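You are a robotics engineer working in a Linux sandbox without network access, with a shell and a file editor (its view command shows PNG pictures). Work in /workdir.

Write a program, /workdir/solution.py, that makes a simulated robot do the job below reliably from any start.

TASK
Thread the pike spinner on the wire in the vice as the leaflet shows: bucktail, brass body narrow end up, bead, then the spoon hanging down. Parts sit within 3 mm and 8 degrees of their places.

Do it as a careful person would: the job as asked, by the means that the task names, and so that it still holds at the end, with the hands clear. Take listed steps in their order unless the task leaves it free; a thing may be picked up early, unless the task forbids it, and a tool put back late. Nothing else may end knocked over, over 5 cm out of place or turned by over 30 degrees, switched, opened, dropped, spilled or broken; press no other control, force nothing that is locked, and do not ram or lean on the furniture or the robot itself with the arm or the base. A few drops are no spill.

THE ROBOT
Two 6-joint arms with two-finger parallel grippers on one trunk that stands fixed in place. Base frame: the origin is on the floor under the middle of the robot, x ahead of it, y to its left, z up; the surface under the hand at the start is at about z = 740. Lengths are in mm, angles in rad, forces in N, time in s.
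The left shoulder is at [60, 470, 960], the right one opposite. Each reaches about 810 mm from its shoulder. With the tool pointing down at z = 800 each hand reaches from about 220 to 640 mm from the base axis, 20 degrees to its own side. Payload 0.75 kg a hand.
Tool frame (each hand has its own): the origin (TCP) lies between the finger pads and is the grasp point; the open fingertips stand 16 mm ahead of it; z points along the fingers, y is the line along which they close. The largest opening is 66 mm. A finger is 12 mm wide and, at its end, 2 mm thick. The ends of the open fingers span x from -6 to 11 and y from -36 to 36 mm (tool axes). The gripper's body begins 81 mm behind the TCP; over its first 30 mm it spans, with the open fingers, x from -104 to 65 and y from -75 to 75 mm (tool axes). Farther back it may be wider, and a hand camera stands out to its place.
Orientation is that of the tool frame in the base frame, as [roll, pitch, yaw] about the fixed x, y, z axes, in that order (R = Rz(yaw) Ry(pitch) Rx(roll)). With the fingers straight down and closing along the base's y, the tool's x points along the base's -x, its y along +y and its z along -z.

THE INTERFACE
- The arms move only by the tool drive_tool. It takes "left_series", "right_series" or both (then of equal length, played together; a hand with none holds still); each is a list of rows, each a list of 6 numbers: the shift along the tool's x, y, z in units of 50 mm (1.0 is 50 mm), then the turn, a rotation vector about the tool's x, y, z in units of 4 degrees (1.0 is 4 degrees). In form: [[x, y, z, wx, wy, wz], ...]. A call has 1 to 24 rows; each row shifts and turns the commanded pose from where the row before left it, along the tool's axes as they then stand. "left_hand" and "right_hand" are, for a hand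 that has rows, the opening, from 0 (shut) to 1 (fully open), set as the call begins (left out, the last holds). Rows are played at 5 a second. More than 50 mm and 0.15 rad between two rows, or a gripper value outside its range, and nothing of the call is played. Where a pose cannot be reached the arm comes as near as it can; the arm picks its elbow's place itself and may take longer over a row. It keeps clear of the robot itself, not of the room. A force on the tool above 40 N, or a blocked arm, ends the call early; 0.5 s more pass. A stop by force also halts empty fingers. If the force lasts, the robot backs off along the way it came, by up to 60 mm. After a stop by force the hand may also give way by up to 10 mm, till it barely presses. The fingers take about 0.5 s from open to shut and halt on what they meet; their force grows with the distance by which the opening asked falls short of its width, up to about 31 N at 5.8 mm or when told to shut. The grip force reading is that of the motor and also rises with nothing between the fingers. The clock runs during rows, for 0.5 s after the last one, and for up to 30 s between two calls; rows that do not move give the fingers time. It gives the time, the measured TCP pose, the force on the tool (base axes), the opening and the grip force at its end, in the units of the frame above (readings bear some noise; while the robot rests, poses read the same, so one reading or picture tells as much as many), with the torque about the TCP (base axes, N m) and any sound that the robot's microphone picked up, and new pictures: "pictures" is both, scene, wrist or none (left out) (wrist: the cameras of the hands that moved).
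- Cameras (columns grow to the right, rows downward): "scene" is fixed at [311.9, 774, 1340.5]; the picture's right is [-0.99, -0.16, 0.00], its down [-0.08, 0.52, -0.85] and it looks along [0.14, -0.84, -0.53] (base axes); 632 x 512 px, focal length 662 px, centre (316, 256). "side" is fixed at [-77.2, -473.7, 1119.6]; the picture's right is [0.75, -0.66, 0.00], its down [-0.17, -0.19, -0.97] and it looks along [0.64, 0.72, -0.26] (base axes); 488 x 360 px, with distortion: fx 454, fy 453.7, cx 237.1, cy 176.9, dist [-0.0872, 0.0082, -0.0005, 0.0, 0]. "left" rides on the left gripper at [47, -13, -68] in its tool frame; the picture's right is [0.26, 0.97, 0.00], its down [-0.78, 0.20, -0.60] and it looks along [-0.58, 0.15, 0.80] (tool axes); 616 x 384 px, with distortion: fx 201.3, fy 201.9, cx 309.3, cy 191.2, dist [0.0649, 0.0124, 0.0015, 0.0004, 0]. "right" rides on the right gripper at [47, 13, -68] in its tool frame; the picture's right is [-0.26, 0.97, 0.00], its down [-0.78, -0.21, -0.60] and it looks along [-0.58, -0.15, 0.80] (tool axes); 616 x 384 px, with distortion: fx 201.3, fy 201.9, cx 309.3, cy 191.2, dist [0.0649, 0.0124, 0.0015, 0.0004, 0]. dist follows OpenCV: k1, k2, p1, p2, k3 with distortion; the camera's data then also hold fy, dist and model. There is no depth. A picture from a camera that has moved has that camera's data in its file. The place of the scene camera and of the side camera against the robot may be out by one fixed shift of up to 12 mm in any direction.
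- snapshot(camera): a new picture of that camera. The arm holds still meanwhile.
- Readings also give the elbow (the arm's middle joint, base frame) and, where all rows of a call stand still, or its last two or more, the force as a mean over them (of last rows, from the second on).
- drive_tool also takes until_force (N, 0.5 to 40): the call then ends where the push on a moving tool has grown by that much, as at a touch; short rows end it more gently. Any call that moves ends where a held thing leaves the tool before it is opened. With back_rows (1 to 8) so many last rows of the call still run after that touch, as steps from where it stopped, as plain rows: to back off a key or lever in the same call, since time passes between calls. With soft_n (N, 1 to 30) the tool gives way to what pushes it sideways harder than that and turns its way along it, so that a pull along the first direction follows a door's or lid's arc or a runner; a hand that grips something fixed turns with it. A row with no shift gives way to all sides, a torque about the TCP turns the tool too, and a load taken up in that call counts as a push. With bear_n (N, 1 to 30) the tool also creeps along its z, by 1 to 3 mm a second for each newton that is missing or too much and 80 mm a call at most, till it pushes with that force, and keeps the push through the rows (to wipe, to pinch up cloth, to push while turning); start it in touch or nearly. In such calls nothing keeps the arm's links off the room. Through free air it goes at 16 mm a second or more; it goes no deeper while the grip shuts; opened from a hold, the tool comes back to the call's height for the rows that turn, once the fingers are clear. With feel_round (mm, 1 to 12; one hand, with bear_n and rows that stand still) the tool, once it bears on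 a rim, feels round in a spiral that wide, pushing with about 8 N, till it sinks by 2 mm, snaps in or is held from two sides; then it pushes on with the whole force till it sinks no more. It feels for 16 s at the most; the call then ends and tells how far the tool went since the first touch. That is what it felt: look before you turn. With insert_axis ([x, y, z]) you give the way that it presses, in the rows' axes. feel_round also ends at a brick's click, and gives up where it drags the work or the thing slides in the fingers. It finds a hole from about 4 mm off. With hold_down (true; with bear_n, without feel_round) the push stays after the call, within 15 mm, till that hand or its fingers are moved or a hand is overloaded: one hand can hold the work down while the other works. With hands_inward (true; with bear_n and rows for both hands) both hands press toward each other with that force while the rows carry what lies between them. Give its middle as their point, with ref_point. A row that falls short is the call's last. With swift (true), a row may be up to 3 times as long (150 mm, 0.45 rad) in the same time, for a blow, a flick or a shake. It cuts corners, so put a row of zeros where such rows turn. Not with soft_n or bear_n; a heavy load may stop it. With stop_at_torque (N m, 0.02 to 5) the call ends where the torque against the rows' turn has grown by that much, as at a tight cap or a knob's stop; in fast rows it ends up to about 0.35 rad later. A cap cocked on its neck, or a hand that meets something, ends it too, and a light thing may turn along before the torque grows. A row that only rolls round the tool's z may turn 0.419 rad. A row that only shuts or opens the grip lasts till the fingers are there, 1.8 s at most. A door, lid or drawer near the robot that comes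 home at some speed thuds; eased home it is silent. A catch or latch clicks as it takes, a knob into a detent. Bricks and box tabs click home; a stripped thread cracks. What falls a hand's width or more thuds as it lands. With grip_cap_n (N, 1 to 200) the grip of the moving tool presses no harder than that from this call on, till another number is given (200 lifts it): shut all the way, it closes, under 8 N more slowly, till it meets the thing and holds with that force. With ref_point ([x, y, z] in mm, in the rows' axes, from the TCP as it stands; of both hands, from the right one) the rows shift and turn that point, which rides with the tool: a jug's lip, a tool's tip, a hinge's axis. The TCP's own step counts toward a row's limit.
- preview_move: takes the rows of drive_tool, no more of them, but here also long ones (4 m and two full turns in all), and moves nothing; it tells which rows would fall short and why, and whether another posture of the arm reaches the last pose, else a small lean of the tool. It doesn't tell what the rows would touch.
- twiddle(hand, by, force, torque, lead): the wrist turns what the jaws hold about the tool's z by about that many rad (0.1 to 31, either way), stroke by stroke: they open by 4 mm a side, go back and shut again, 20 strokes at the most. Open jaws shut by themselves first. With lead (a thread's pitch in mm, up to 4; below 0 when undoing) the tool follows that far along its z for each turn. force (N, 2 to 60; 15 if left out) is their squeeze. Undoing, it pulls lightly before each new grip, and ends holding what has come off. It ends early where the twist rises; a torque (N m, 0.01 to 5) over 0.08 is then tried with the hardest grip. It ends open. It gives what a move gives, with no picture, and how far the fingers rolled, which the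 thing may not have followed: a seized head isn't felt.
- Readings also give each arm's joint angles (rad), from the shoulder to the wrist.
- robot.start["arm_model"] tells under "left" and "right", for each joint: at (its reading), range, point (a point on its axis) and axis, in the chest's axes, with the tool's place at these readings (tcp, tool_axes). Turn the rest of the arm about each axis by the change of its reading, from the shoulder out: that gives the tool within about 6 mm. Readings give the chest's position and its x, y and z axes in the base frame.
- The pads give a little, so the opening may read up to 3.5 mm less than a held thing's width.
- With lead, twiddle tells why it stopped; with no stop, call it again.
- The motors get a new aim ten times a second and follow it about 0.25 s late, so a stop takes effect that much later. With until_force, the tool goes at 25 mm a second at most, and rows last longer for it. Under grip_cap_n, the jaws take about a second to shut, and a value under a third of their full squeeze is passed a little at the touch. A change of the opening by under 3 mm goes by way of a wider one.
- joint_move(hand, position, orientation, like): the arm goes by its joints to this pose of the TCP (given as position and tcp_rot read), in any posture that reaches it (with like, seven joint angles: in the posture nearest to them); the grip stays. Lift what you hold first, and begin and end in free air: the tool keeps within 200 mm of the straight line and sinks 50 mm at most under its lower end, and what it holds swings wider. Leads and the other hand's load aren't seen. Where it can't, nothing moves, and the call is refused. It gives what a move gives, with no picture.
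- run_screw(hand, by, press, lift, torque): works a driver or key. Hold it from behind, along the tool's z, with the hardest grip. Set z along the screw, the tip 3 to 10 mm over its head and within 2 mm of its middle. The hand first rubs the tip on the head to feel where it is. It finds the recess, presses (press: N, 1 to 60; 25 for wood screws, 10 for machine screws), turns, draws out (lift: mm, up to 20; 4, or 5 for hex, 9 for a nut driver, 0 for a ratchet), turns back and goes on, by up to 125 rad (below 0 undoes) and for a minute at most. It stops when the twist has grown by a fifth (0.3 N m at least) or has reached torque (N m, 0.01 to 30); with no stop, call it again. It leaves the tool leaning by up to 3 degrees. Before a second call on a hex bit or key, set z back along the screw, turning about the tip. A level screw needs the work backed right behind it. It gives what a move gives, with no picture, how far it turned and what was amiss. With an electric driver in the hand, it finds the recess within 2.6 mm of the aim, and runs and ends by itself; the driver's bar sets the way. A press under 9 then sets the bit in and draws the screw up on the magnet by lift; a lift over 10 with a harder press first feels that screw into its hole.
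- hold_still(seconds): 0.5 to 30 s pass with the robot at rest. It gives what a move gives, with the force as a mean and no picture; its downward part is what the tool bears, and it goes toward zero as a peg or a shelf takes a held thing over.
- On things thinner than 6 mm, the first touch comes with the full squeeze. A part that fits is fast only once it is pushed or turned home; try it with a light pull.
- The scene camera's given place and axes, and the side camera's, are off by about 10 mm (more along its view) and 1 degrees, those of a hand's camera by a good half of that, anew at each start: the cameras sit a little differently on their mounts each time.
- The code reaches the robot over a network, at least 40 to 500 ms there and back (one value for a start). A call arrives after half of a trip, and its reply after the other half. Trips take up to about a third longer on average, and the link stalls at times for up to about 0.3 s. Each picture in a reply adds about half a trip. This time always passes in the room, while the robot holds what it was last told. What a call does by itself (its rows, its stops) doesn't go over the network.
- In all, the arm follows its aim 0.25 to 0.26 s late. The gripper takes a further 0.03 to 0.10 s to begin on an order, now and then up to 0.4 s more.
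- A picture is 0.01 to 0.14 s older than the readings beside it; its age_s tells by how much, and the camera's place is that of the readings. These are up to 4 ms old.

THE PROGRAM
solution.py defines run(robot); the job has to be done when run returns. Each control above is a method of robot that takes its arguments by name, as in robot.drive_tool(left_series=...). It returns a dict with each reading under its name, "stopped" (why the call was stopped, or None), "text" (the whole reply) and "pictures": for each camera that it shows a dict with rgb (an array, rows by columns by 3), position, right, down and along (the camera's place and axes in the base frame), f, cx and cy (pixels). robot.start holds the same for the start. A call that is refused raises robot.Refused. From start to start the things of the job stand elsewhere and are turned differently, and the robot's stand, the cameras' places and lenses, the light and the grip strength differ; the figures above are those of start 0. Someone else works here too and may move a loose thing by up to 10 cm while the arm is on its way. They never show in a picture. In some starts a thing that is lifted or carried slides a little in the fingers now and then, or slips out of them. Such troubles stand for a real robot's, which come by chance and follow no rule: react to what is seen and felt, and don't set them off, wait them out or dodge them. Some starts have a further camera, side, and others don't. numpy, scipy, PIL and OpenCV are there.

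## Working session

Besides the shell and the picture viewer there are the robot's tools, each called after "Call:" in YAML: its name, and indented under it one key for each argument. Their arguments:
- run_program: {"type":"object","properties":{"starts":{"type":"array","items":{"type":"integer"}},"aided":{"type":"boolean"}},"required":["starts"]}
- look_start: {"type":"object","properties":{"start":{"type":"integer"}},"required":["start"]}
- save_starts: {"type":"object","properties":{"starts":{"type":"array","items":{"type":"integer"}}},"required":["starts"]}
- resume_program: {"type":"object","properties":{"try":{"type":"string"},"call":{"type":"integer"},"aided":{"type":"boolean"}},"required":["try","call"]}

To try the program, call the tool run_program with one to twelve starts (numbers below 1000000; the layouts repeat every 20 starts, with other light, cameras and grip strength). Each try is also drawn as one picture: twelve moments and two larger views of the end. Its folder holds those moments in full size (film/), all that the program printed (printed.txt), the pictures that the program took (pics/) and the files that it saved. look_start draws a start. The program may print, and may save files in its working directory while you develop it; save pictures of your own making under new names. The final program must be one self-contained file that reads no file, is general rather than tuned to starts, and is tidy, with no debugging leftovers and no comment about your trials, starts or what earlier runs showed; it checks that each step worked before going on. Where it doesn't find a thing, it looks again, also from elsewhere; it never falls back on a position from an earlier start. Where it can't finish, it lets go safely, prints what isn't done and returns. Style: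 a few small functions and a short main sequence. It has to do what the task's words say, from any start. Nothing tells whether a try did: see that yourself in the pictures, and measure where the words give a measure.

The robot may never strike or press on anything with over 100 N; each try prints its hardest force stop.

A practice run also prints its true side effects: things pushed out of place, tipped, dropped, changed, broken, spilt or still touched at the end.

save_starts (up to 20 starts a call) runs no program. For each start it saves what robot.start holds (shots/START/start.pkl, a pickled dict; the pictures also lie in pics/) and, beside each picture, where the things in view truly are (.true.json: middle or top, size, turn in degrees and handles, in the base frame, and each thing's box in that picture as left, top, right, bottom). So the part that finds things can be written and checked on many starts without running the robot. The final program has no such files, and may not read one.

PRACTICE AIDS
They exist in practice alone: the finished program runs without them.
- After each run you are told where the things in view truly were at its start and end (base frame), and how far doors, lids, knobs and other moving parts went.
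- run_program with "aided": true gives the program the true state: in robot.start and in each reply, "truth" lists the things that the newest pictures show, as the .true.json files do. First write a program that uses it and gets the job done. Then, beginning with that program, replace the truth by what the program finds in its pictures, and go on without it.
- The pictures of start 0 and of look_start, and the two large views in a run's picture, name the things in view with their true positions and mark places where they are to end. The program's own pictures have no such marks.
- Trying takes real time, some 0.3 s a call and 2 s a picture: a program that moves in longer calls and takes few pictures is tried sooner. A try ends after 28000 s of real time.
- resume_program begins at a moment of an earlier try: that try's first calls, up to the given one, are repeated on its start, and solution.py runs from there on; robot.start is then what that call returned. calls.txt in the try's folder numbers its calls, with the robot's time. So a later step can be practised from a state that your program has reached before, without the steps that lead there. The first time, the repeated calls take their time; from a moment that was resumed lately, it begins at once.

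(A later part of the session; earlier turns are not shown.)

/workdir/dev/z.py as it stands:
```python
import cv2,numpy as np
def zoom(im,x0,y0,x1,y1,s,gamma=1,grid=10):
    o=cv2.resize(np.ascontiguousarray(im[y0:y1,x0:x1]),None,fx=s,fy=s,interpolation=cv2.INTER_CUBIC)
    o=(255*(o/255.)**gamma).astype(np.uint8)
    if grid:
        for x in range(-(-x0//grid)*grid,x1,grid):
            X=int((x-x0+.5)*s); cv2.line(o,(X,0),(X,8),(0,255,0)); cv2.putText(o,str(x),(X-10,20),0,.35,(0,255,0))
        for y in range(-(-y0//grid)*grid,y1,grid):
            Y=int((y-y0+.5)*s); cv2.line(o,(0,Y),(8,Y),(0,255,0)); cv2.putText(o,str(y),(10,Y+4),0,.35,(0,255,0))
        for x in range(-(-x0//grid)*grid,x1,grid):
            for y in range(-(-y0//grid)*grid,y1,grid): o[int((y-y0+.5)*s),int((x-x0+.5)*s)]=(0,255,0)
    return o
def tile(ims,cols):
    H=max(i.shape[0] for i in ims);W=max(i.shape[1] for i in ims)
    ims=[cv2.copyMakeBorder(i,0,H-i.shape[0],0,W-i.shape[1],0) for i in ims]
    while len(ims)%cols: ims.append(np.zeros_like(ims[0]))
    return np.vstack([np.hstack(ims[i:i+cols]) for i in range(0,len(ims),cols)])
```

View /workdir/v/ends_054.png

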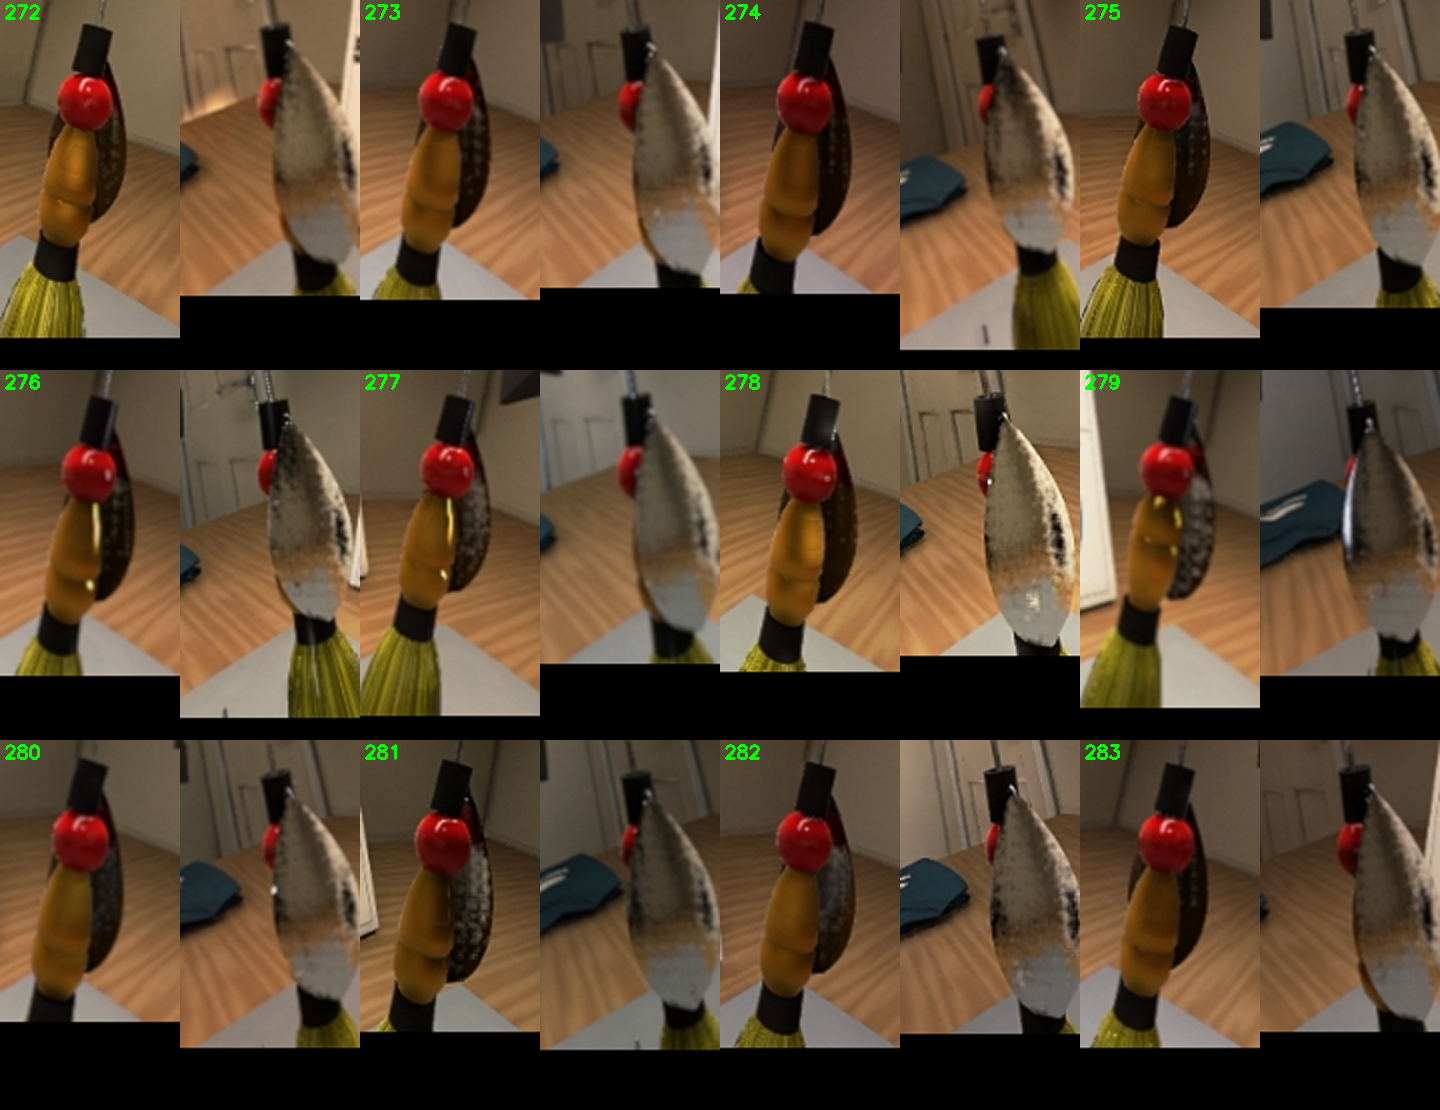

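View /workdir/runs/054_start275/film.png

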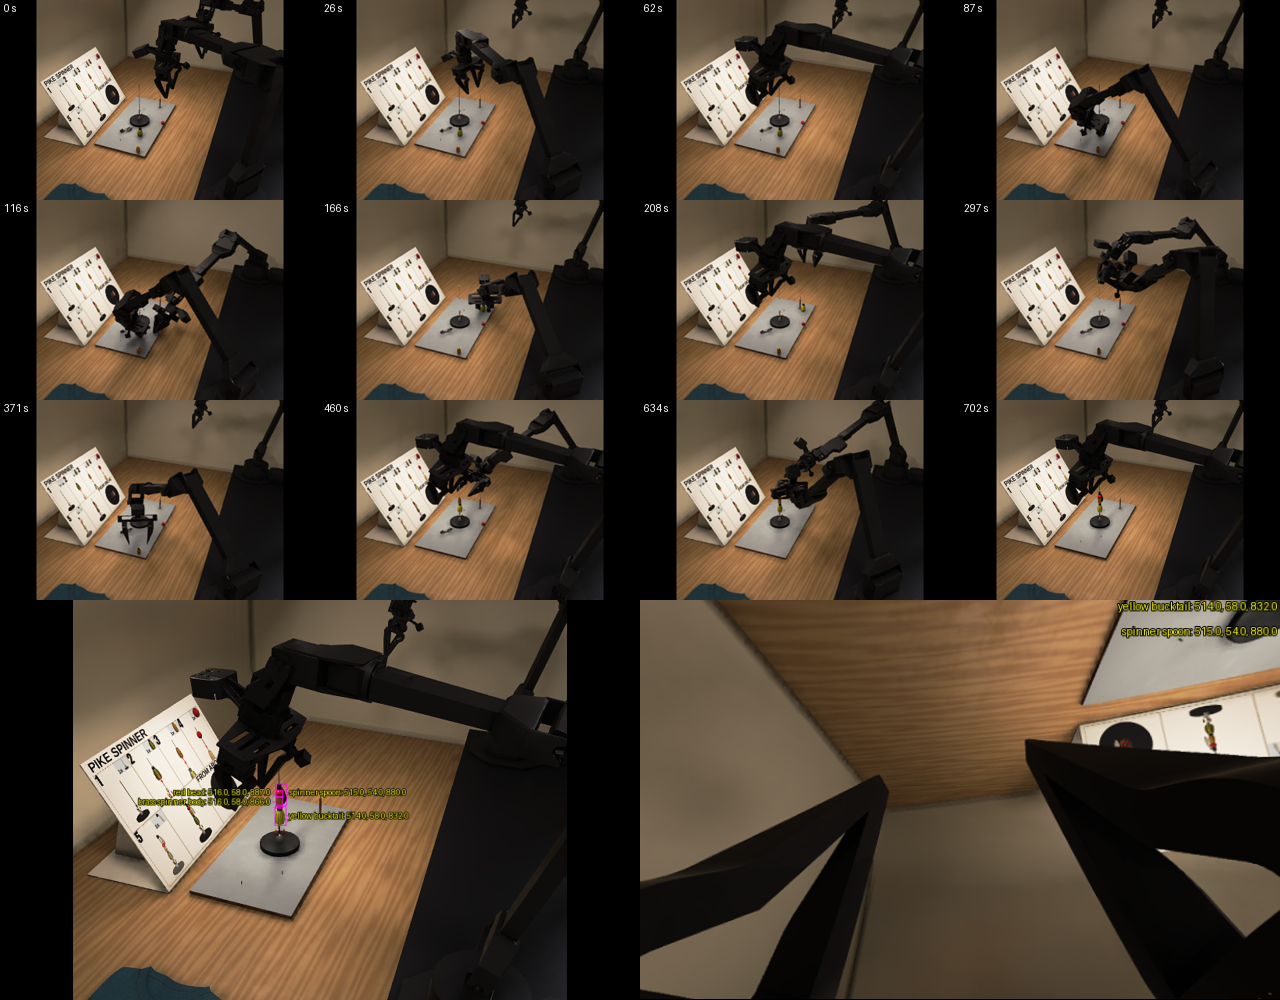

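View /workdir/runs/054_start279/film.png

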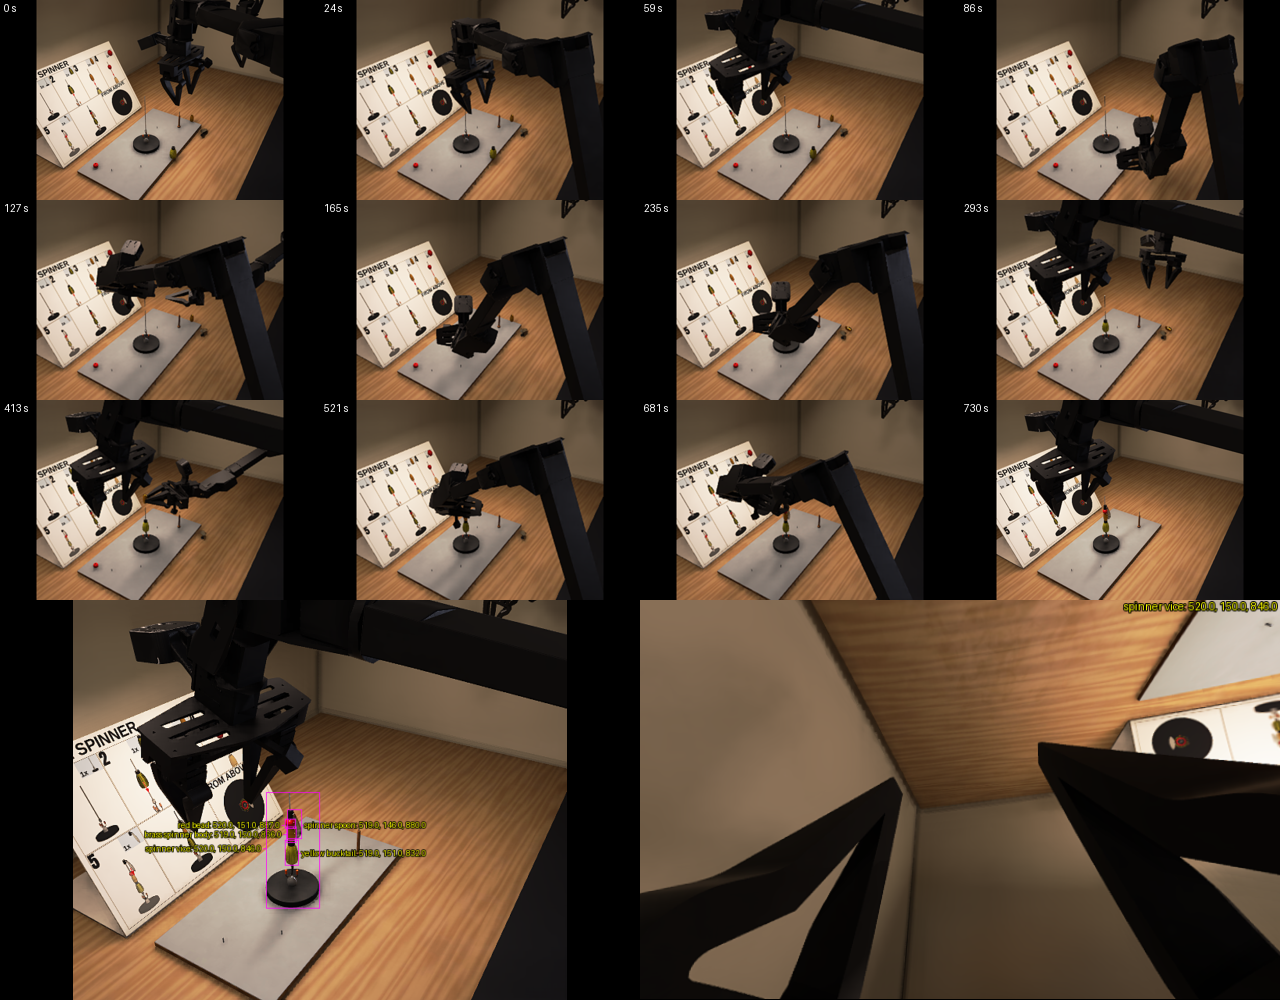

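```bash
cd /workdir && ls runs/054_start279/pics | grep png | tr '\n' ' '; cat dev/x10.py; ls dev; cat > dev/sheet.py <<'E'
import sys,glob,cv2,numpy as np
d,a,b=sys.argv[1],int(sys.argv[2]),int(sys.argv[3])
fs=[f for f in sorted(glob.glob(f'runs/{d}/pics/*.png')) if a<=int(f.split('/')[-1].split('_')[0])<=b]
t=[]
for f in fs:
    im=cv2.resize(cv2.imread(f),(616,384))[:, 108:508].copy(); cv2.putText(im,f.split('/')[-1][:-4],(4,18),0,0.6,(0,255,0),2); t.append(im)
while len(t)%4: t.append(t[0]*0)
cv2.imwrite('v/sheet.png',np.vstack([np.hstack(t[i:i+4]) for i in range(0,len(t),4)]))
E
python dev/sheet.py 054_start279 150 290
```

```text
000_left.png 000_right.png 000_scene.png 000_side.png 011_left.png 014_left.png 018_left.png 022_left.png 025_left.png 032_right.png 036_right.png 039_right.png 043_right.png 047_right.png 054_left.png 058_left.png 062_left.png 066_left.png 071_left.png 084_left.png 089_left.png 090_right.png 092_left.png 093_right.png 099_left.png 100_right.png 121_left.png 127_right.png 133_left.png 136_left.png 140_left.png 143_left.png 148_left.png 163_left.png 169_right.png 174_left.png 177_left.png 181_left.png 184_left.png 187_left.png 193_right.png 196_right.png 199_right.png 203_right.png 206_right.png 212_right.png 215_right.png 218_right.png 222_right.png 227_right.png 239_right.png 243_right.png 244_left.png 246_right.png 247_left.png 254_right.png 255_left.png 261_right.png 262_left.png 268_right.png 269_left.png 272_right.png 273_left.png 278_right.png 279_left.png 294_right.png 300_left.png 303_left.png 306_left.png 309_left.png 313_left.png 317_left.png 326_left.png 332_left.png 333_right.png 335_left.png 336_right.png 341_left.png 342_right.png 355_left.png 360_right.png 364_right.png 367_right.png 370_right.png 373_right.png 378_right.png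 389_right.png 392_right.png 395_right.png 400_right.png 401_left.png 403_right.png 404_left.png 413_right.png 414_left.png 426_right.png 431_left.png 436_left.png 441_left.png 455_left.png 461_right.png from tracer import *
def run(robot):
    robot=traced(robot)
    go=getattr(Arm.go,'orig',Arm.go)
    def g(arm,pose,within=1.0,tries=1,pace=10):
        if tries<4: return go(arm,pose,within,tries,pace)
        for k in range(tries):
            s=go(arm,pose,within,1,pace)
            if np.linalg.norm(s)<within and k==0: break
            if k==3 and np.linalg.norm(s)>2: L('   go',k,'short',s.round(1),'tool',(s@arm.tool()[:3,:3]).round(1),'F',np.round(arm.force),'tip',moved(arm.tool(),[3.2,0,16]).round(1),'z',arm.tool()[:3,2].round(2),'y',arm.tool()[:3,1].round(2),'w',arm.width)
            if np.linalg.norm(s)<within: break
        if np.linalg.norm(s)>3: dump('short',(slimv(arm.look()),arm.tool(),pose,arm.width))
        return s
    g.orig=go; Arm.go=g
    sol.run(robot)
__pycache__
bf.py
cal.pkl
cal4.py
cam.py
crops.py
ed.py
em.py
ends.py
ex.py
ff.pkl
ff.py
hook.py
kin.py
ld.py
lg.sh
m.py
old_sol.py
par.sh
pics.py
plain_v1.py
plain_v2.py
plain_v3.py
plain_v4.py
plot.py
poses_bead.pkl
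poses_body.pkl
poses_bucktail.pkl
poses_spoon.pkl
rv.py
shapefit.py
sol.py
t1.py
t10.py
t11.py
t12.py
t13.py
t14.py
t15.py
t16.py
t17.py
t18.py
t19.py
t2.py
t20.py
t21.py
t22.py
t23.py
t24.py
t25.py
t26.py
t27.py
t28.py
t29.py
t3.py
t30.py
t31.py
t32.py
t33.py
t34.py
t35.py
t36.py
t37.py
t38.py
t39.py
t4.py
t40.py
t41.py
t42.py
t43.py
t44.py
t45.py
t46.py
t5.py
t50.py
t51.py
t51.txt
t52.py
t53.py
t54.py
t55.py
t56.py
t57.py
t58.py
t59.py
t6.py
t60.py
t61.py
t62.py
t63.py
t64.py
t65.py
t66.py
t67.py
t68.py
t69.py
t7.py
t70.py
t71.py
t72.py
t73.py
t74.py
t8.py
t9.py
tracer.py
truth.py
x1.py
x10.py
x2.py
x3.py
x4.py
x5.py
x6.py
x7.py
x8.py
x9.py
z.py
```

View /workdir/v/sheet.png

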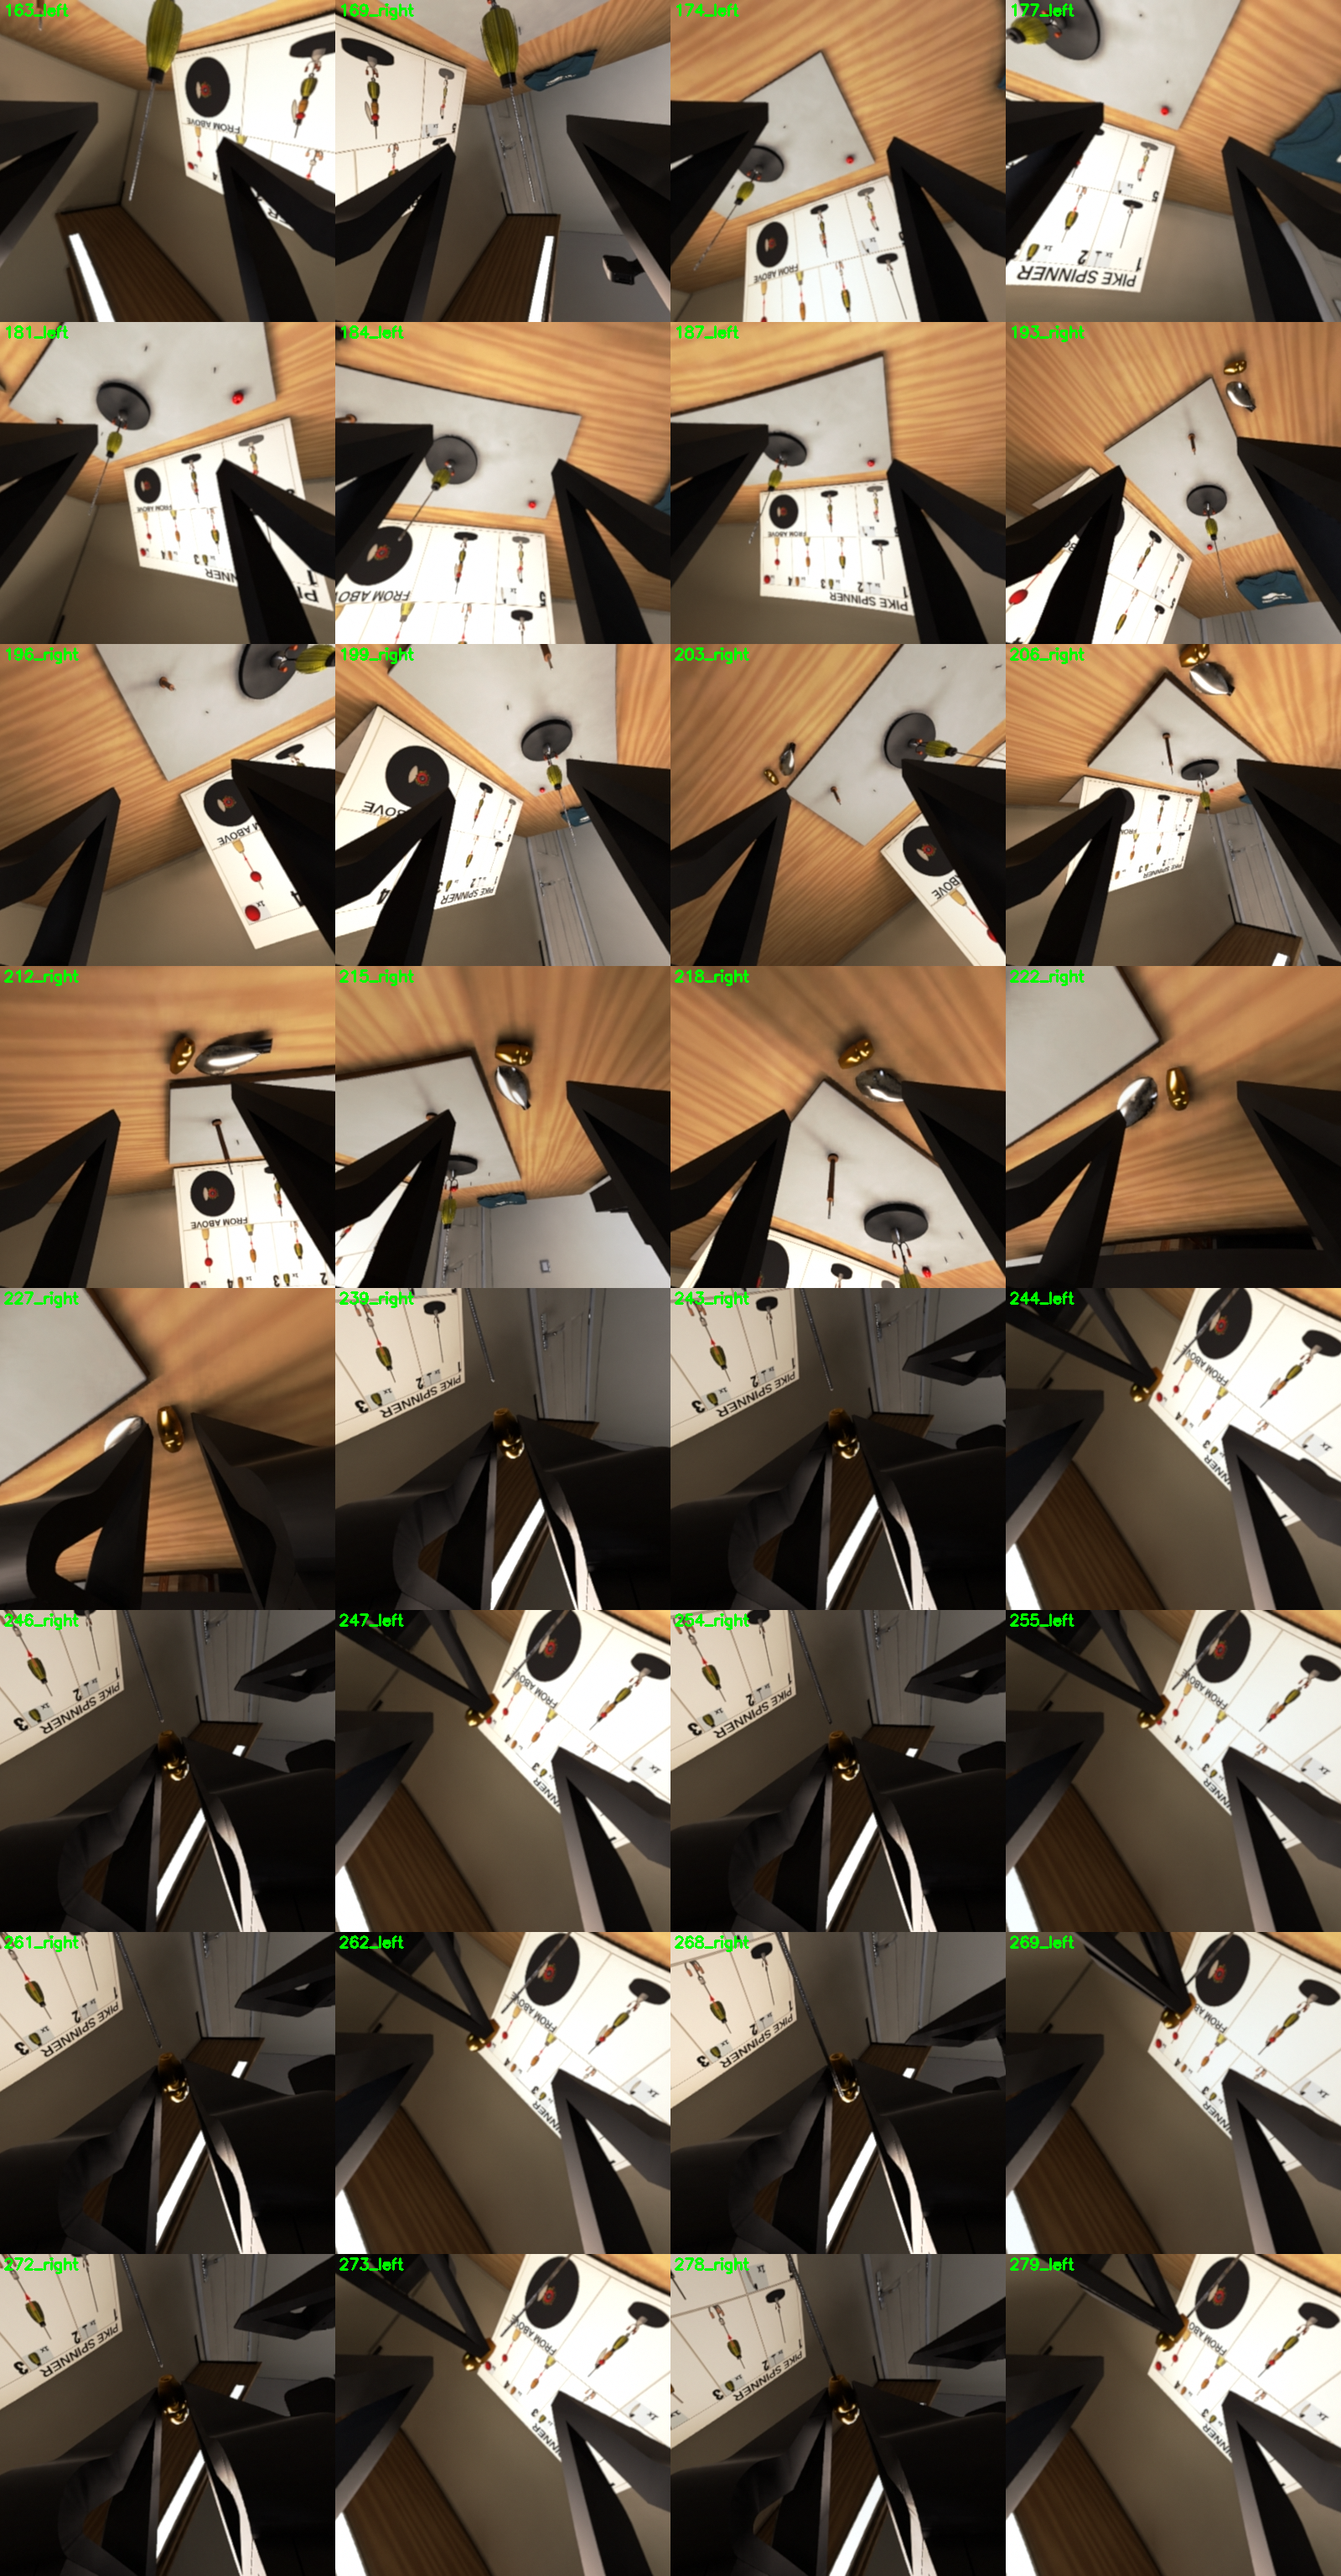

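```bash
cd /workdir && cat dev/tracer.py; cat dev/ed.py; cat dev/lg.sh; ls runs/052_start234 | head -60; ls runs/*/ | grep -c pkl; nproc; du -sh runs; ls src
```

```text
from hook import *
import traceback
S={}
def true(k):
    r=S['robot']
    if k not in r.truth or r.start_vice is None: return ''
    t=r.truth[k]; return f"true {rel(r,k)} y{t['yaw']:.0f} t{t['tilt']}"
def pp(T): return f'{T[:3,3].round(1)} {angles(T)}'
def dump(kind,o):
    n=S['robot'].n; save(f'd_{kind}_{n}.pkl',o)
def slimv(v):
    v=lean(copy(v)); v.rgb=v.rgb.astype(np.float16); return v
def wrap(name,after=None,before=None,owner=sol):
    f=getattr(owner,name); f=getattr(f,'orig',f)
    def g(*a,**k):
        if before: before(*a,**k)
        o=f(*a,**k)
        if after: after(o,*a,**k)
        return o
    g.orig=f; setattr(owner,name,g)
def L(*a): log(S['robot'].n,*a)
def install(robot):
    S['robot']=robot
    wrap('attempt',before=lambda room,name,p: checkpoint(robot,room,f'{robot.n}',k=name))
    wrap('turn_spoon',before=lambda room,yaw: checkpoint(robot,room,f'{robot.n}',k='turn',yaw=yaw))
    wrap('shove',lambda o,room,part,*a: L('shoved to',pp(part.pose),true(part.name)))
    wrap('survey',lambda o,room,v,names,least=0: L('survey',*[f'{k} {room.loose[k].pose[:3,3].round()}' for k in room.loose]))
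    def m(o,name,views,place,reach=9):
        if traceback.extract_stack()[-3].name=='inspect':
            L('match',name,len(views),round(o[1],2),pp(o[0]),true(name))
            if o[1]<.7: dump('match',(name,[slimv(v) for v in views],place,o))
    wrap('match',m)
    def fb(o,room,arm,c,views): L('bore',pp(o))
    wrap('find_bore',fb)
    wrap('relay',lambda o,room,part: L('relay',o and (o[0].arm.side,o[0].width,pp(o[1]))))
    wrap('pick',lambda o,room,part,g: L('  picked w',g.arm.width,'hold',g.hold[:3,3]),lambda room,part,g: L('pick',g.name,g.arm.side,round(g.cost,1),'hold',g.hold[:3,3],g.hold[:3,2],'heading',g.heading and round(g.heading)))
    wrap('set_down',lambda o,room,g,pose: L('set down',pp(pose)))
    wrap('sight',lambda o,a,w,r=4: L('    sight' if o else '    SIGHT','tip',a.tip.round(1),'mouth',a.mouth().round(1),'hold',a.grasp.hold[:3,3].round(1),S['shares'],true(a.name)),owner=Aim)
    def fh(o,name,views,tool,hold):
        S['shares']=round(o[1],2); S['pend']=(name,[slimv(v) for v in views],tool,hold,o,true(name)); dump('hold',S['pend'])
        if len(views)==1: L('    alone',o[0][:3,3].round(1),S['shares'])
    wrap('fit_hold',fh)
    wrap('lower',lambda o,a: L('  lowered',(a.part().pose[:3,3]-a.tip+[0,0,942]).round(1),robot.last[a.arm.side+'_ft_force']))
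    wrap('swivel',lambda o,g,t: L('  swivel',g.arm.side,np.round(t[:1]+t[-1:]),'w',g.arm.width,'at',pp(g.arm.tool()@g.hold),'yaw',round(bearing((g.arm.tool()@g.hold)[:3,0]))))
    wrap('sleeve_grasp',lambda o,room,yaw: L('sleeve',o[0].arm.side,o[0].hold[:3,2],round(bearing(inverse(o[0].hold)[:3,2]))))
    def al(o,v,parts):
        if traceback.extract_stack()[-3].name=='turn_spoon': L('    align',round(o[0],2),o[1].round(1))
    wrap('stack_shift',al)
    def seat(o,name,views):
        L('seat',name,len(views),round(o[1],2),pp(o[0]),'yaw',round(bearing(o[0][:3,0])),true(name),'vice',true('vice')); dump('seat',(name,[slimv(v) for v in views],o,robot.truth.get(name)))
    wrap('fit_on_seat',seat)
    def pr(*a): L('PRINT',*a); builtins.print(robot.n,*[str(x)[:110] for x in a])
    sol.print=pr
def traced(robot):
    robot=Rec(robot); robot.start_vice=robot.truth['vice']['centre'] if 'vice' in robot.truth else None
    install(robot); return robot
def sub(p,old,new):
    p='/workdir/src/'+p if '/' not in p else p
    s=open(p).read(); assert s.count(old)==1,(p,old,s.count(old)); open(p,'w').write(s.replace(old,new))
def between(p,a,b,new):
    p='/workdir/src/'+p; s=open(p).read(); i=s.index(a); j=s.index(b,i+1) if b else len(s); open(p,'w').write(s[:i]+new+s[j:])
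#!/bin/bash
# lg.sh run-glob [regex]
for d in /workdir/runs/$1; do echo "== $(basename $d)"; grep -v checkpoint $d/log.txt | grep -E "${2:-.}" | sed 's/  */ /g; s/\[ /[/g; s/ \]/]/g; s/\. / /g; s/\.\]/]/g' | cut -c1-170; done
calls.txt
ck_106.pkl
ck_121.pkl
ck_181.pkl
ck_278.pkl
ck_336.pkl
ck_395.pkl
ck_40.pkl
ck_467.pkl
d_hold_149.pkl
d_hold_154.pkl
d_hold_157.pkl
d_hold_163.pkl
d_hold_206.pkl
d_hold_212.pkl
d_hold_215.pkl
d_hold_224.pkl
d_hold_231.pkl
d_hold_240.pkl
d_hold_251.pkl
d_hold_258.pkl
d_hold_304.pkl
d_hold_309.pkl
d_hold_312.pkl
d_hold_318.pkl
d_hold_367.pkl
d_hold_381.pkl
d_hold_425.pkl
d_hold_433.pkl
d_hold_436.pkl
d_hold_442.pkl
d_hold_70.pkl
d_hold_75.pkl
d_hold_78.pkl
d_hold_84.pkl
d_match_130.pkl
d_seat_106.pkl
d_seat_181.pkl
d_seat_336.pkl
d_seat_467.pkl
d_seat_502.pkl
film.png
log.txt
printed.txt
solution.py
3493
2
8.6G	runs
a_base.py
b_view.py
c_arm.py
d_room.py
e_cal.py
f_part.py
g_find.py
h_plan.py
i_pick.py
j_wire.py
k_thread.py
l_turn.py
m_main.py
```

```bash
cd /workdir && python - <<'E'
import cv2,numpy as np
d='runs/054_start279/pics/'
items=[('212_right',326,104),('215_right',321,104),('218_right',330,104),('222_right',315,146),('227_right',313,168),('244_left',275,118),('294_right',None,None),('300_left',None,None)]
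t=[]
for n,x,y in items:
    im=cv2.imread(d+n+'.png')
    if x is None: x,y=318,125
    c=cv2.resize(im[y-45:y+45,x-45:x+45][::-1,::-1],None,fx=4,fy=4,interpolation=cv2.INTER_CUBIC); cv2.putText(c,n,(4,18),0,0.6,(0,255,0),2); t.append(c)
cv2.imwrite('v/z.png',np.vstack([np.hstack(t[:4]),np.hstack(t[4:])]))
E
```

```text
(no output)
```

View /workdir/v/z.png

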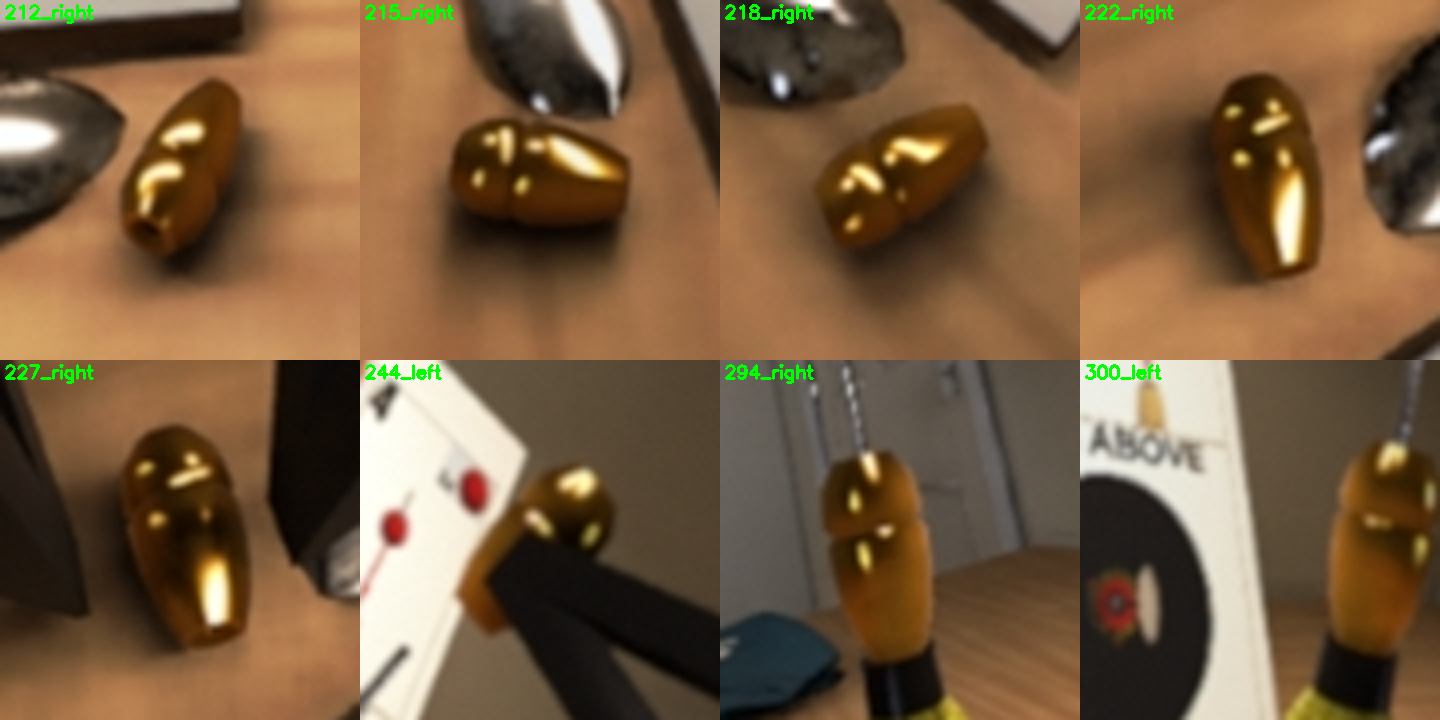

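```bash
cd /workdir && cat dev/hook.py; cat dev/truth.py | head -40; grep -h "match body" runs/05[0-2]*/log.txt | cut -c1-170 | head -50; ls shots | tr '\n' ' '
```

```text
import sol,pickle,time,numpy as np
from sol import *
np.set_printoptions(precision=2, suppress=True, linewidth=170)
class Rec:
    """records truth and counts calls"""
    def __init__(s,robot): s.robot=robot; s.Refused=robot.Refused; s.start=robot.start; s.truth={}; s.n=0; s.last=robot.start; s.note(robot.start)
    def note(s,r):
        for t in r.get('truth') or []: s.truth[t['name'].split()[-1]]=t
        if 'time' in r: s.last=r
        if r.get('stopped'): log(s.n,'STOP',r['stopped'])
    def __getattr__(s,k):
        f=getattr(s.robot,k)
        def g(**a):
            try: r=f(**a)
            except s.Refused as e: log('REFUSED',k,e); raise
            s.n+=1; s.note(r); return r
        return g
def slim(v):
    v=copy(v); v.__dict__={k:x for k,x in v.__dict__.items() if k in('rgb','focal','centre','dist','pose','joints','tool','width','hands')}; v.rgb=v.rgb.astype(np.float16); return v
def fat(v): v.rgb=v.rgb.astype(np.float32); return v
def armstate(a): return {k:v for k,v in a.__dict__.items() if k!='robot'}
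def mkarm(d,robot=None):
    a=Arm.__new__(Arm); a.__dict__.update(d); a.robot=robot; return a
def save(name,o): pickle.dump(o,open(name,'wb'))
def load(name): return pickle.load(open(name,'rb'))
import builtins
def log(*a):
    with open('log.txt','a') as f: builtins.print(*a,file=f)
def rel(robot,k):
    return np.array(robot.truth[k]['centre'])-np.array(robot.start_vice)*[1,1,0]
import glob,cv2
from z import tile
def data(s):
    d=load(glob.glob(f'/workdir/runs/01[01]_start{s}/cal.pkl')[0])
    for v in d['views']+sum(d['close'].values(),[]): fat(v)
    from truth import truth
    d['t0']=truth(s)
    for k in('t0','truth'):
        for t in d[k].values(): t['p']=np.array(t['centre'])-np.array(d['vice'])*[1,1,0]
    return d
class Crop:
    """virtual upright camera centred on T"""
    def __init__(s,v,T,mm=.2,size=(300,300),gamma=.8):
        s.v,s.T,s.mm,s.size=v,np.array(T,float),mm,size
        s.c=v.pose[:3,3]; s.z=unit(s.T-s.c); s.x=unit(np.cross(s.z,UP)); s.y=np.cross(s.z,s.x); s.d=np.linalg.norm(s.T-s.c)
        a,b=np.meshgrid((np.arange(size[0])-size[0]/2)*mm,(np.arange(size[1])-size[1]/2)*mm)
        g=v.pixels(s.T+a[...,None]*s.x+b[...,None]*s.y).astype(np.float32)
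        s.im=(255*np.clip(cv2.remap(np.ascontiguousarray(v.rgb[...,::-1]),g,None,cv2.INTER_CUBIC)/255,0,1)**gamma).astype(np.uint8)
    def uv(s,P):
        X=np.atleast_2d(P)-s.c; return np.c_[X@s.x,X@s.y]/(X@s.z)[:,None]*s.d/s.mm+np.array(s.size)/2
    def dots(s,P,col=(0,255,0),r=0):
        for u in s.uv(P):
            if r: cv2.circle(s.im,(int(round(u[0])),int(round(u[1]))),r,col,-1)
            else: cv2.rectangle(s.im,(int(u[0]),int(u[1])),(int(u[0])+1,int(u[1])+1),col,-1)
        return s
    def text(s,t): cv2.putText(s.im,str(t),(3,12),0,.42,(0,255,255)); return s
    def ticks(s,st=5):
        H,W=s.im.shape[:2]
        for k in np.arange(-100,101,st):
            x=int(W/2+k/s.mm); y=int(H/2+k/s.mm); L=12 if k==0 else 5
            cv2.line(s.im,(x,H),(x,H-L),(0,255,0)); cv2.line(s.im,(0,y),(L,y),(0,255,0))
        return s
def show(cs,cols,name='a'): cv2.imwrite(f'/workdir/v/{name}.png',tile([c.im if hasattr(c,'im') else c for c in cs],cols))
def closeviews(d,k):
    for v in d['close'][k]:
        v.mount=inverse(v.tool)@v.pose; v.fingers=finger_frames(inverse(v.mount),66)
    return d['close'][k]
def draw(name,v,pose,mm=.25,size=(260,240),at=None):
    P,n=silhouette(name)(v,inverse(v.pose)@pose)
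    return Crop(v,moved(pose,[6,0,-18] if name=='spoon' else [0,0,0]) if at is None else at,mm,size).dots(moved(pose,P))
def angles(T): return np.array([bearing(T[:3,2]),np.degrees(np.arccos(np.clip(T[2,2],-1,1))),np.degrees(np.arctan2(T[2,1],-T[2,0]))]).round()
def dataroom(d):
    arms=[mkarm(a) for a in d['arms']]; room=Room.__new__(Room); room.arms=arms; room.loose={}; room.balks=[]; room.leaflet=d['leaflet']
    for a in arms: a.held=None
    for v in d['views']: v.fingers=[]
    for v in d['views'][:-1]:
        a=min(arms,key=lambda a:np.abs(a.tool(v.joints)@a.mount-v.pose).max()); v.fingers=finger_frames(inverse(a.mount),66)
    return room

def lean(v):
    v.__dict__={k:x for k,x in v.__dict__.items() if k not in('tone','warmth','light')}; return v
def checkpoint(robot,room,name,**more):
    rs=[a.robot for a in room.arms]
    for a in room.arms: a.robot=None
    room.robot=None
    save(f'ck_{name}.pkl',dict(room=room,n=robot.n,time=robot.last['time'],vice=robot.start_vice,**more))
    for a,r in zip(room.arms,rs): a.robot=room.robot=r
    log('checkpoint',name,robot.n,robot.last['time'])
def restore(robot,path):
    d=load(path); robot=Rec(robot); robot.n=d['n']; robot.start_vice=d['vice']
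    for a in d['room'].arms: a.robot=d['room'].robot=robot; a.read(robot.start)
    return robot,d['room'],d

def find_checkpoint(robot,pattern):
    def off(f):
        d=load(f); return sum(np.abs(a.joints-np.delete(robot.start[a.side+'_joint angles'],2)).sum() for a in d['room'].arms)+abs(d['time']-robot.start['time'])/100
    f=min(glob.glob(f'/workdir/runs/{pattern}/ck_*.pkl'),key=off); print(f,round(off(f),3)); return restore(robot,f)
import json,glob,numpy as np
def truth(s):
    T={}
    for f in sorted(glob.glob(f'/workdir/shots/{s%20}/pics/*.true.json')):
        for t in json.load(open(f))['things']: T[t['name'].split()[-1]]=t
    return T
112 match body 3 0.94 [  13.3 -236.2  747.7] [-70.  92.   2.] true [  13. -236.  747.] y23 t93
118 match body 3 0.81 [  18.6 -180.3  764.5] [-81.   0.  81.] true [  16. -180.  764.] y12 t0
149 match body 3 0.92 [ -74.1 -116.9  764.9] [-88.   0.  88.] true [ -78. -118.  764.] y-49 t0
211 match body 3 0.92 [ -68.7 -123.6  764.2] [-178.    0.  178.] true [ -73. -124.  764.] y-50 t0
114 match body 3 0.88 [-33.5 155.4 764.4] [ 45.   0. -45.] true [-34. 155. 764.] y155 t0
184 match body 3 0.98 [-36.1 184.7 757.7] [140.  91.  -1.] true [-37. 185. 757.] y-120 t93
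255 match body 3 0.95 [-50.9 144.6 757.4] [90. 94. -8.] true [-52. 144. 757.] y-177 t93
113 match body 3 0.84 [-29.4 216.7 753.8] [ 154.    0. -154.] true [-29. 218. 754.] y-138 t0
182 match body 3 0.91 [-27.1 229.8 753.4] [ 133.    0. -133.] true [-27. 231. 754.] y-129 t0
114 match body 3 0.76 [-144.    28.6  753.7] [-131.    0.  131.] true [-145.   28.  754.] y-80 t0
192 match body 3 0.88 [-75.6 196.4 763.6] [ 133.    0. -133.] true [-80. 197. 764.] y17 t0
263 match body 3 0.99 [ -2.6 144.8 757.6] [-157.   93.   -3.] true [ -6. 146. 757.] y-70 t93
116 match body 3 0.82 [  6.1 116.  764.1] [ 148.    0. -148.] true [  5. 116. 764.] y-12 t0
114 match body 3 0.76 [-57.9 108.  763.5] [ 162.    0. -162.] true [-60. 108. 764.] y7 t0
183 match body 3 0.95 [-101.5   94.6  757. ] [150.  93.   9.] true [-103.   95.  757.] y-122 t93
150 match body 3 0.92 [  -5.8 -204.2  764.1] [-130.    0.  130.] true [  -7. -204.  764.] y141 t0
119 match body 3 0.88 [ -67.4 -208.4  764.4] [-163.    0.  163.] true [ -69. -208.  764.] y53 t0
113 match body 3 0.88 [ -95.5 -107.   763.3] [-177.    0.  177.] true [ -97. -108.  764.] y108 t0
186 match body 3 0.8 [-117.7 -107.9  753.8] [-68.   0.  68.] true [-119. -108.  754.] y119 t0
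239 match body 3 0.84 [ -72.5 -117.8  763.3] [-100.    0.  100.] true [ -74. -118.  764.] y117 t0
122 match body 3 0.92 [ -6.9 118.9 764.7] [ 76.   0. -76.] true [ -8. 118. 764.] y98 t0
115 match body 3 0.92 [  13.3 -236.   747.7] [-70.  92.  -6.] true [  13. -236.  747.] y23 t93
182 match body 3 0.98 [  94.8 -244.2  747.7] [129.  93.  -2.] true [  94. -244.  747.] y49 t93
118 match body 3 0.82 [  18.8 -180.   764.6] [-80.   0.  80.] true [  16. -180.  764.] y12 t0
154 match body 3 0.92 [ -73.9 -116.   764.5] [-98.   0.  98.] true [ -78. -117.  764.] y-48 t0
123 match body 3 0.87 [ -95.5 -107.3  763.2] [-155.    0.  155.] true [ -97. -108.  764.] y108 t0
112 match body 3 0.88 [  32.9 -202.   763.9] [-119.    0.  119.] true [  32. -202.  764.] y-128 t0
116 match body 3 0.73 [-88.3 -98.8 763.5] [-157.    0.  157.] true [ -90. -100.  764.] y-8 t0
115 match body 3 0.82 [102.8  22.5 764.1] [ 101.    0. -101.] true [101.  22. 764.] y40 t0
114 match body 3 0.57 [  11.9 -238.4  747.1] [-67. 100.  -5.] true [  13. -236.  747.] y23 t93
118 match body 3 0.87 [-98.  182.7 763.3] [ 152.    0. -152.] true [-100.  181.  764.] y60 t0
113 match body 3 0.86 [  17.8 -180.6  764.5] [-98.   0.  98.] true [  16. -180.  764.] y12 t0
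148 match body 3 0.78 [ -74.5 -115.8  764.2] [-127.    0.  127.] true [ -76. -116.  764.] y-49 t0
118 match body 3 0.09 [ -2.   89.7 757.3] [83. 96.  0.] true [ 16. 189. 764.] y44 t0
161 match body 3 0.83 [ 17.7 189.2 763.1] [ 129.    0. -129.] true [ 16. 189. 764.] y44 t0
113 match body 3 0.76 [ -20.7 -157.1  762.4] [-117.    0.  117.] true [ -22. -157.  764.] y-136 t0
109 match body 3 0.71 [149.1 108.2 748.1] [ 2. 86. -3.] true [148. 109. 747.] y-99 t93
144 match body 3 0.93 [-70.5 116.7 757.6] [20. 93.  3.] true [-72. 116. 757.] y-81 t93
117 match body 3 0.89 [-94.4  74.1 764.2] [ 139.    0. -139.] true [-95.  72. 764.] y113 t0
116 match body 3 0.88 [-32.3 154.3 762.9] [ 161.    0. -161.] true [-34. 155. 764.] y155 t0
110 match body 3 0.78 [-29.4 216.2 753.9] [ 126.    0. -126.] true [-29. 218. 754.] y-138 t0
116 match body 3 0.9 [-143.4   28.8  753.6] [-106.    0.  106.] true [-145.   28.  754.] y-81 t0
130 match body 3 0.44 [-142.2   36.7  747.2] [-80. 100.   9.] true [-139.   81.  754.] y-80 t0
196 match body 3 0.86 [-74.8 196.1 763.4] [ 130.    0. -130.] true [-84. 198. 764.] y18 t0
115 match body 3 0.86 [  6.8 116.  763.9] [ 123.    0. -123.] true [  5. 116. 764.] y-12 t0
186 match body 3 0.93 [ 19.7 108.5 757.2] [-29.  93.   1.] true [ 18. 109. 757.] y64 t93
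117 match body 3 0.75 [-58.7 108.3 763.8] [-177.    0.  177.] true [-60. 108. 764.] y7 t0
188 match body 3 0.85 [ 71.3  67.2 757. ] [136.  93.  -0.] true [ 71.  68. 757.] y-134 t93
215 match body 3 0.9 [ 71.6  68.2 757.6] [136.  92.  13.] true [ 71.  68. 757.] y-134 t93
249 match body 3 0.96 [-68.3 115.7 757.2] [-171.   92.   -1.] true [-69. 116. 757.] y-81 t93
0 1 10 11 12 13 14 15 16 17 18 19 2 3 4 5 6 7 8 9 
```

Call:
save_starts:
  starts: [279]

```text
shots/279: start.pkl, pics/000_scene.true.json, pics/000_right.true.json, pics/000_left.true.json, pics/000_side.true.json
```

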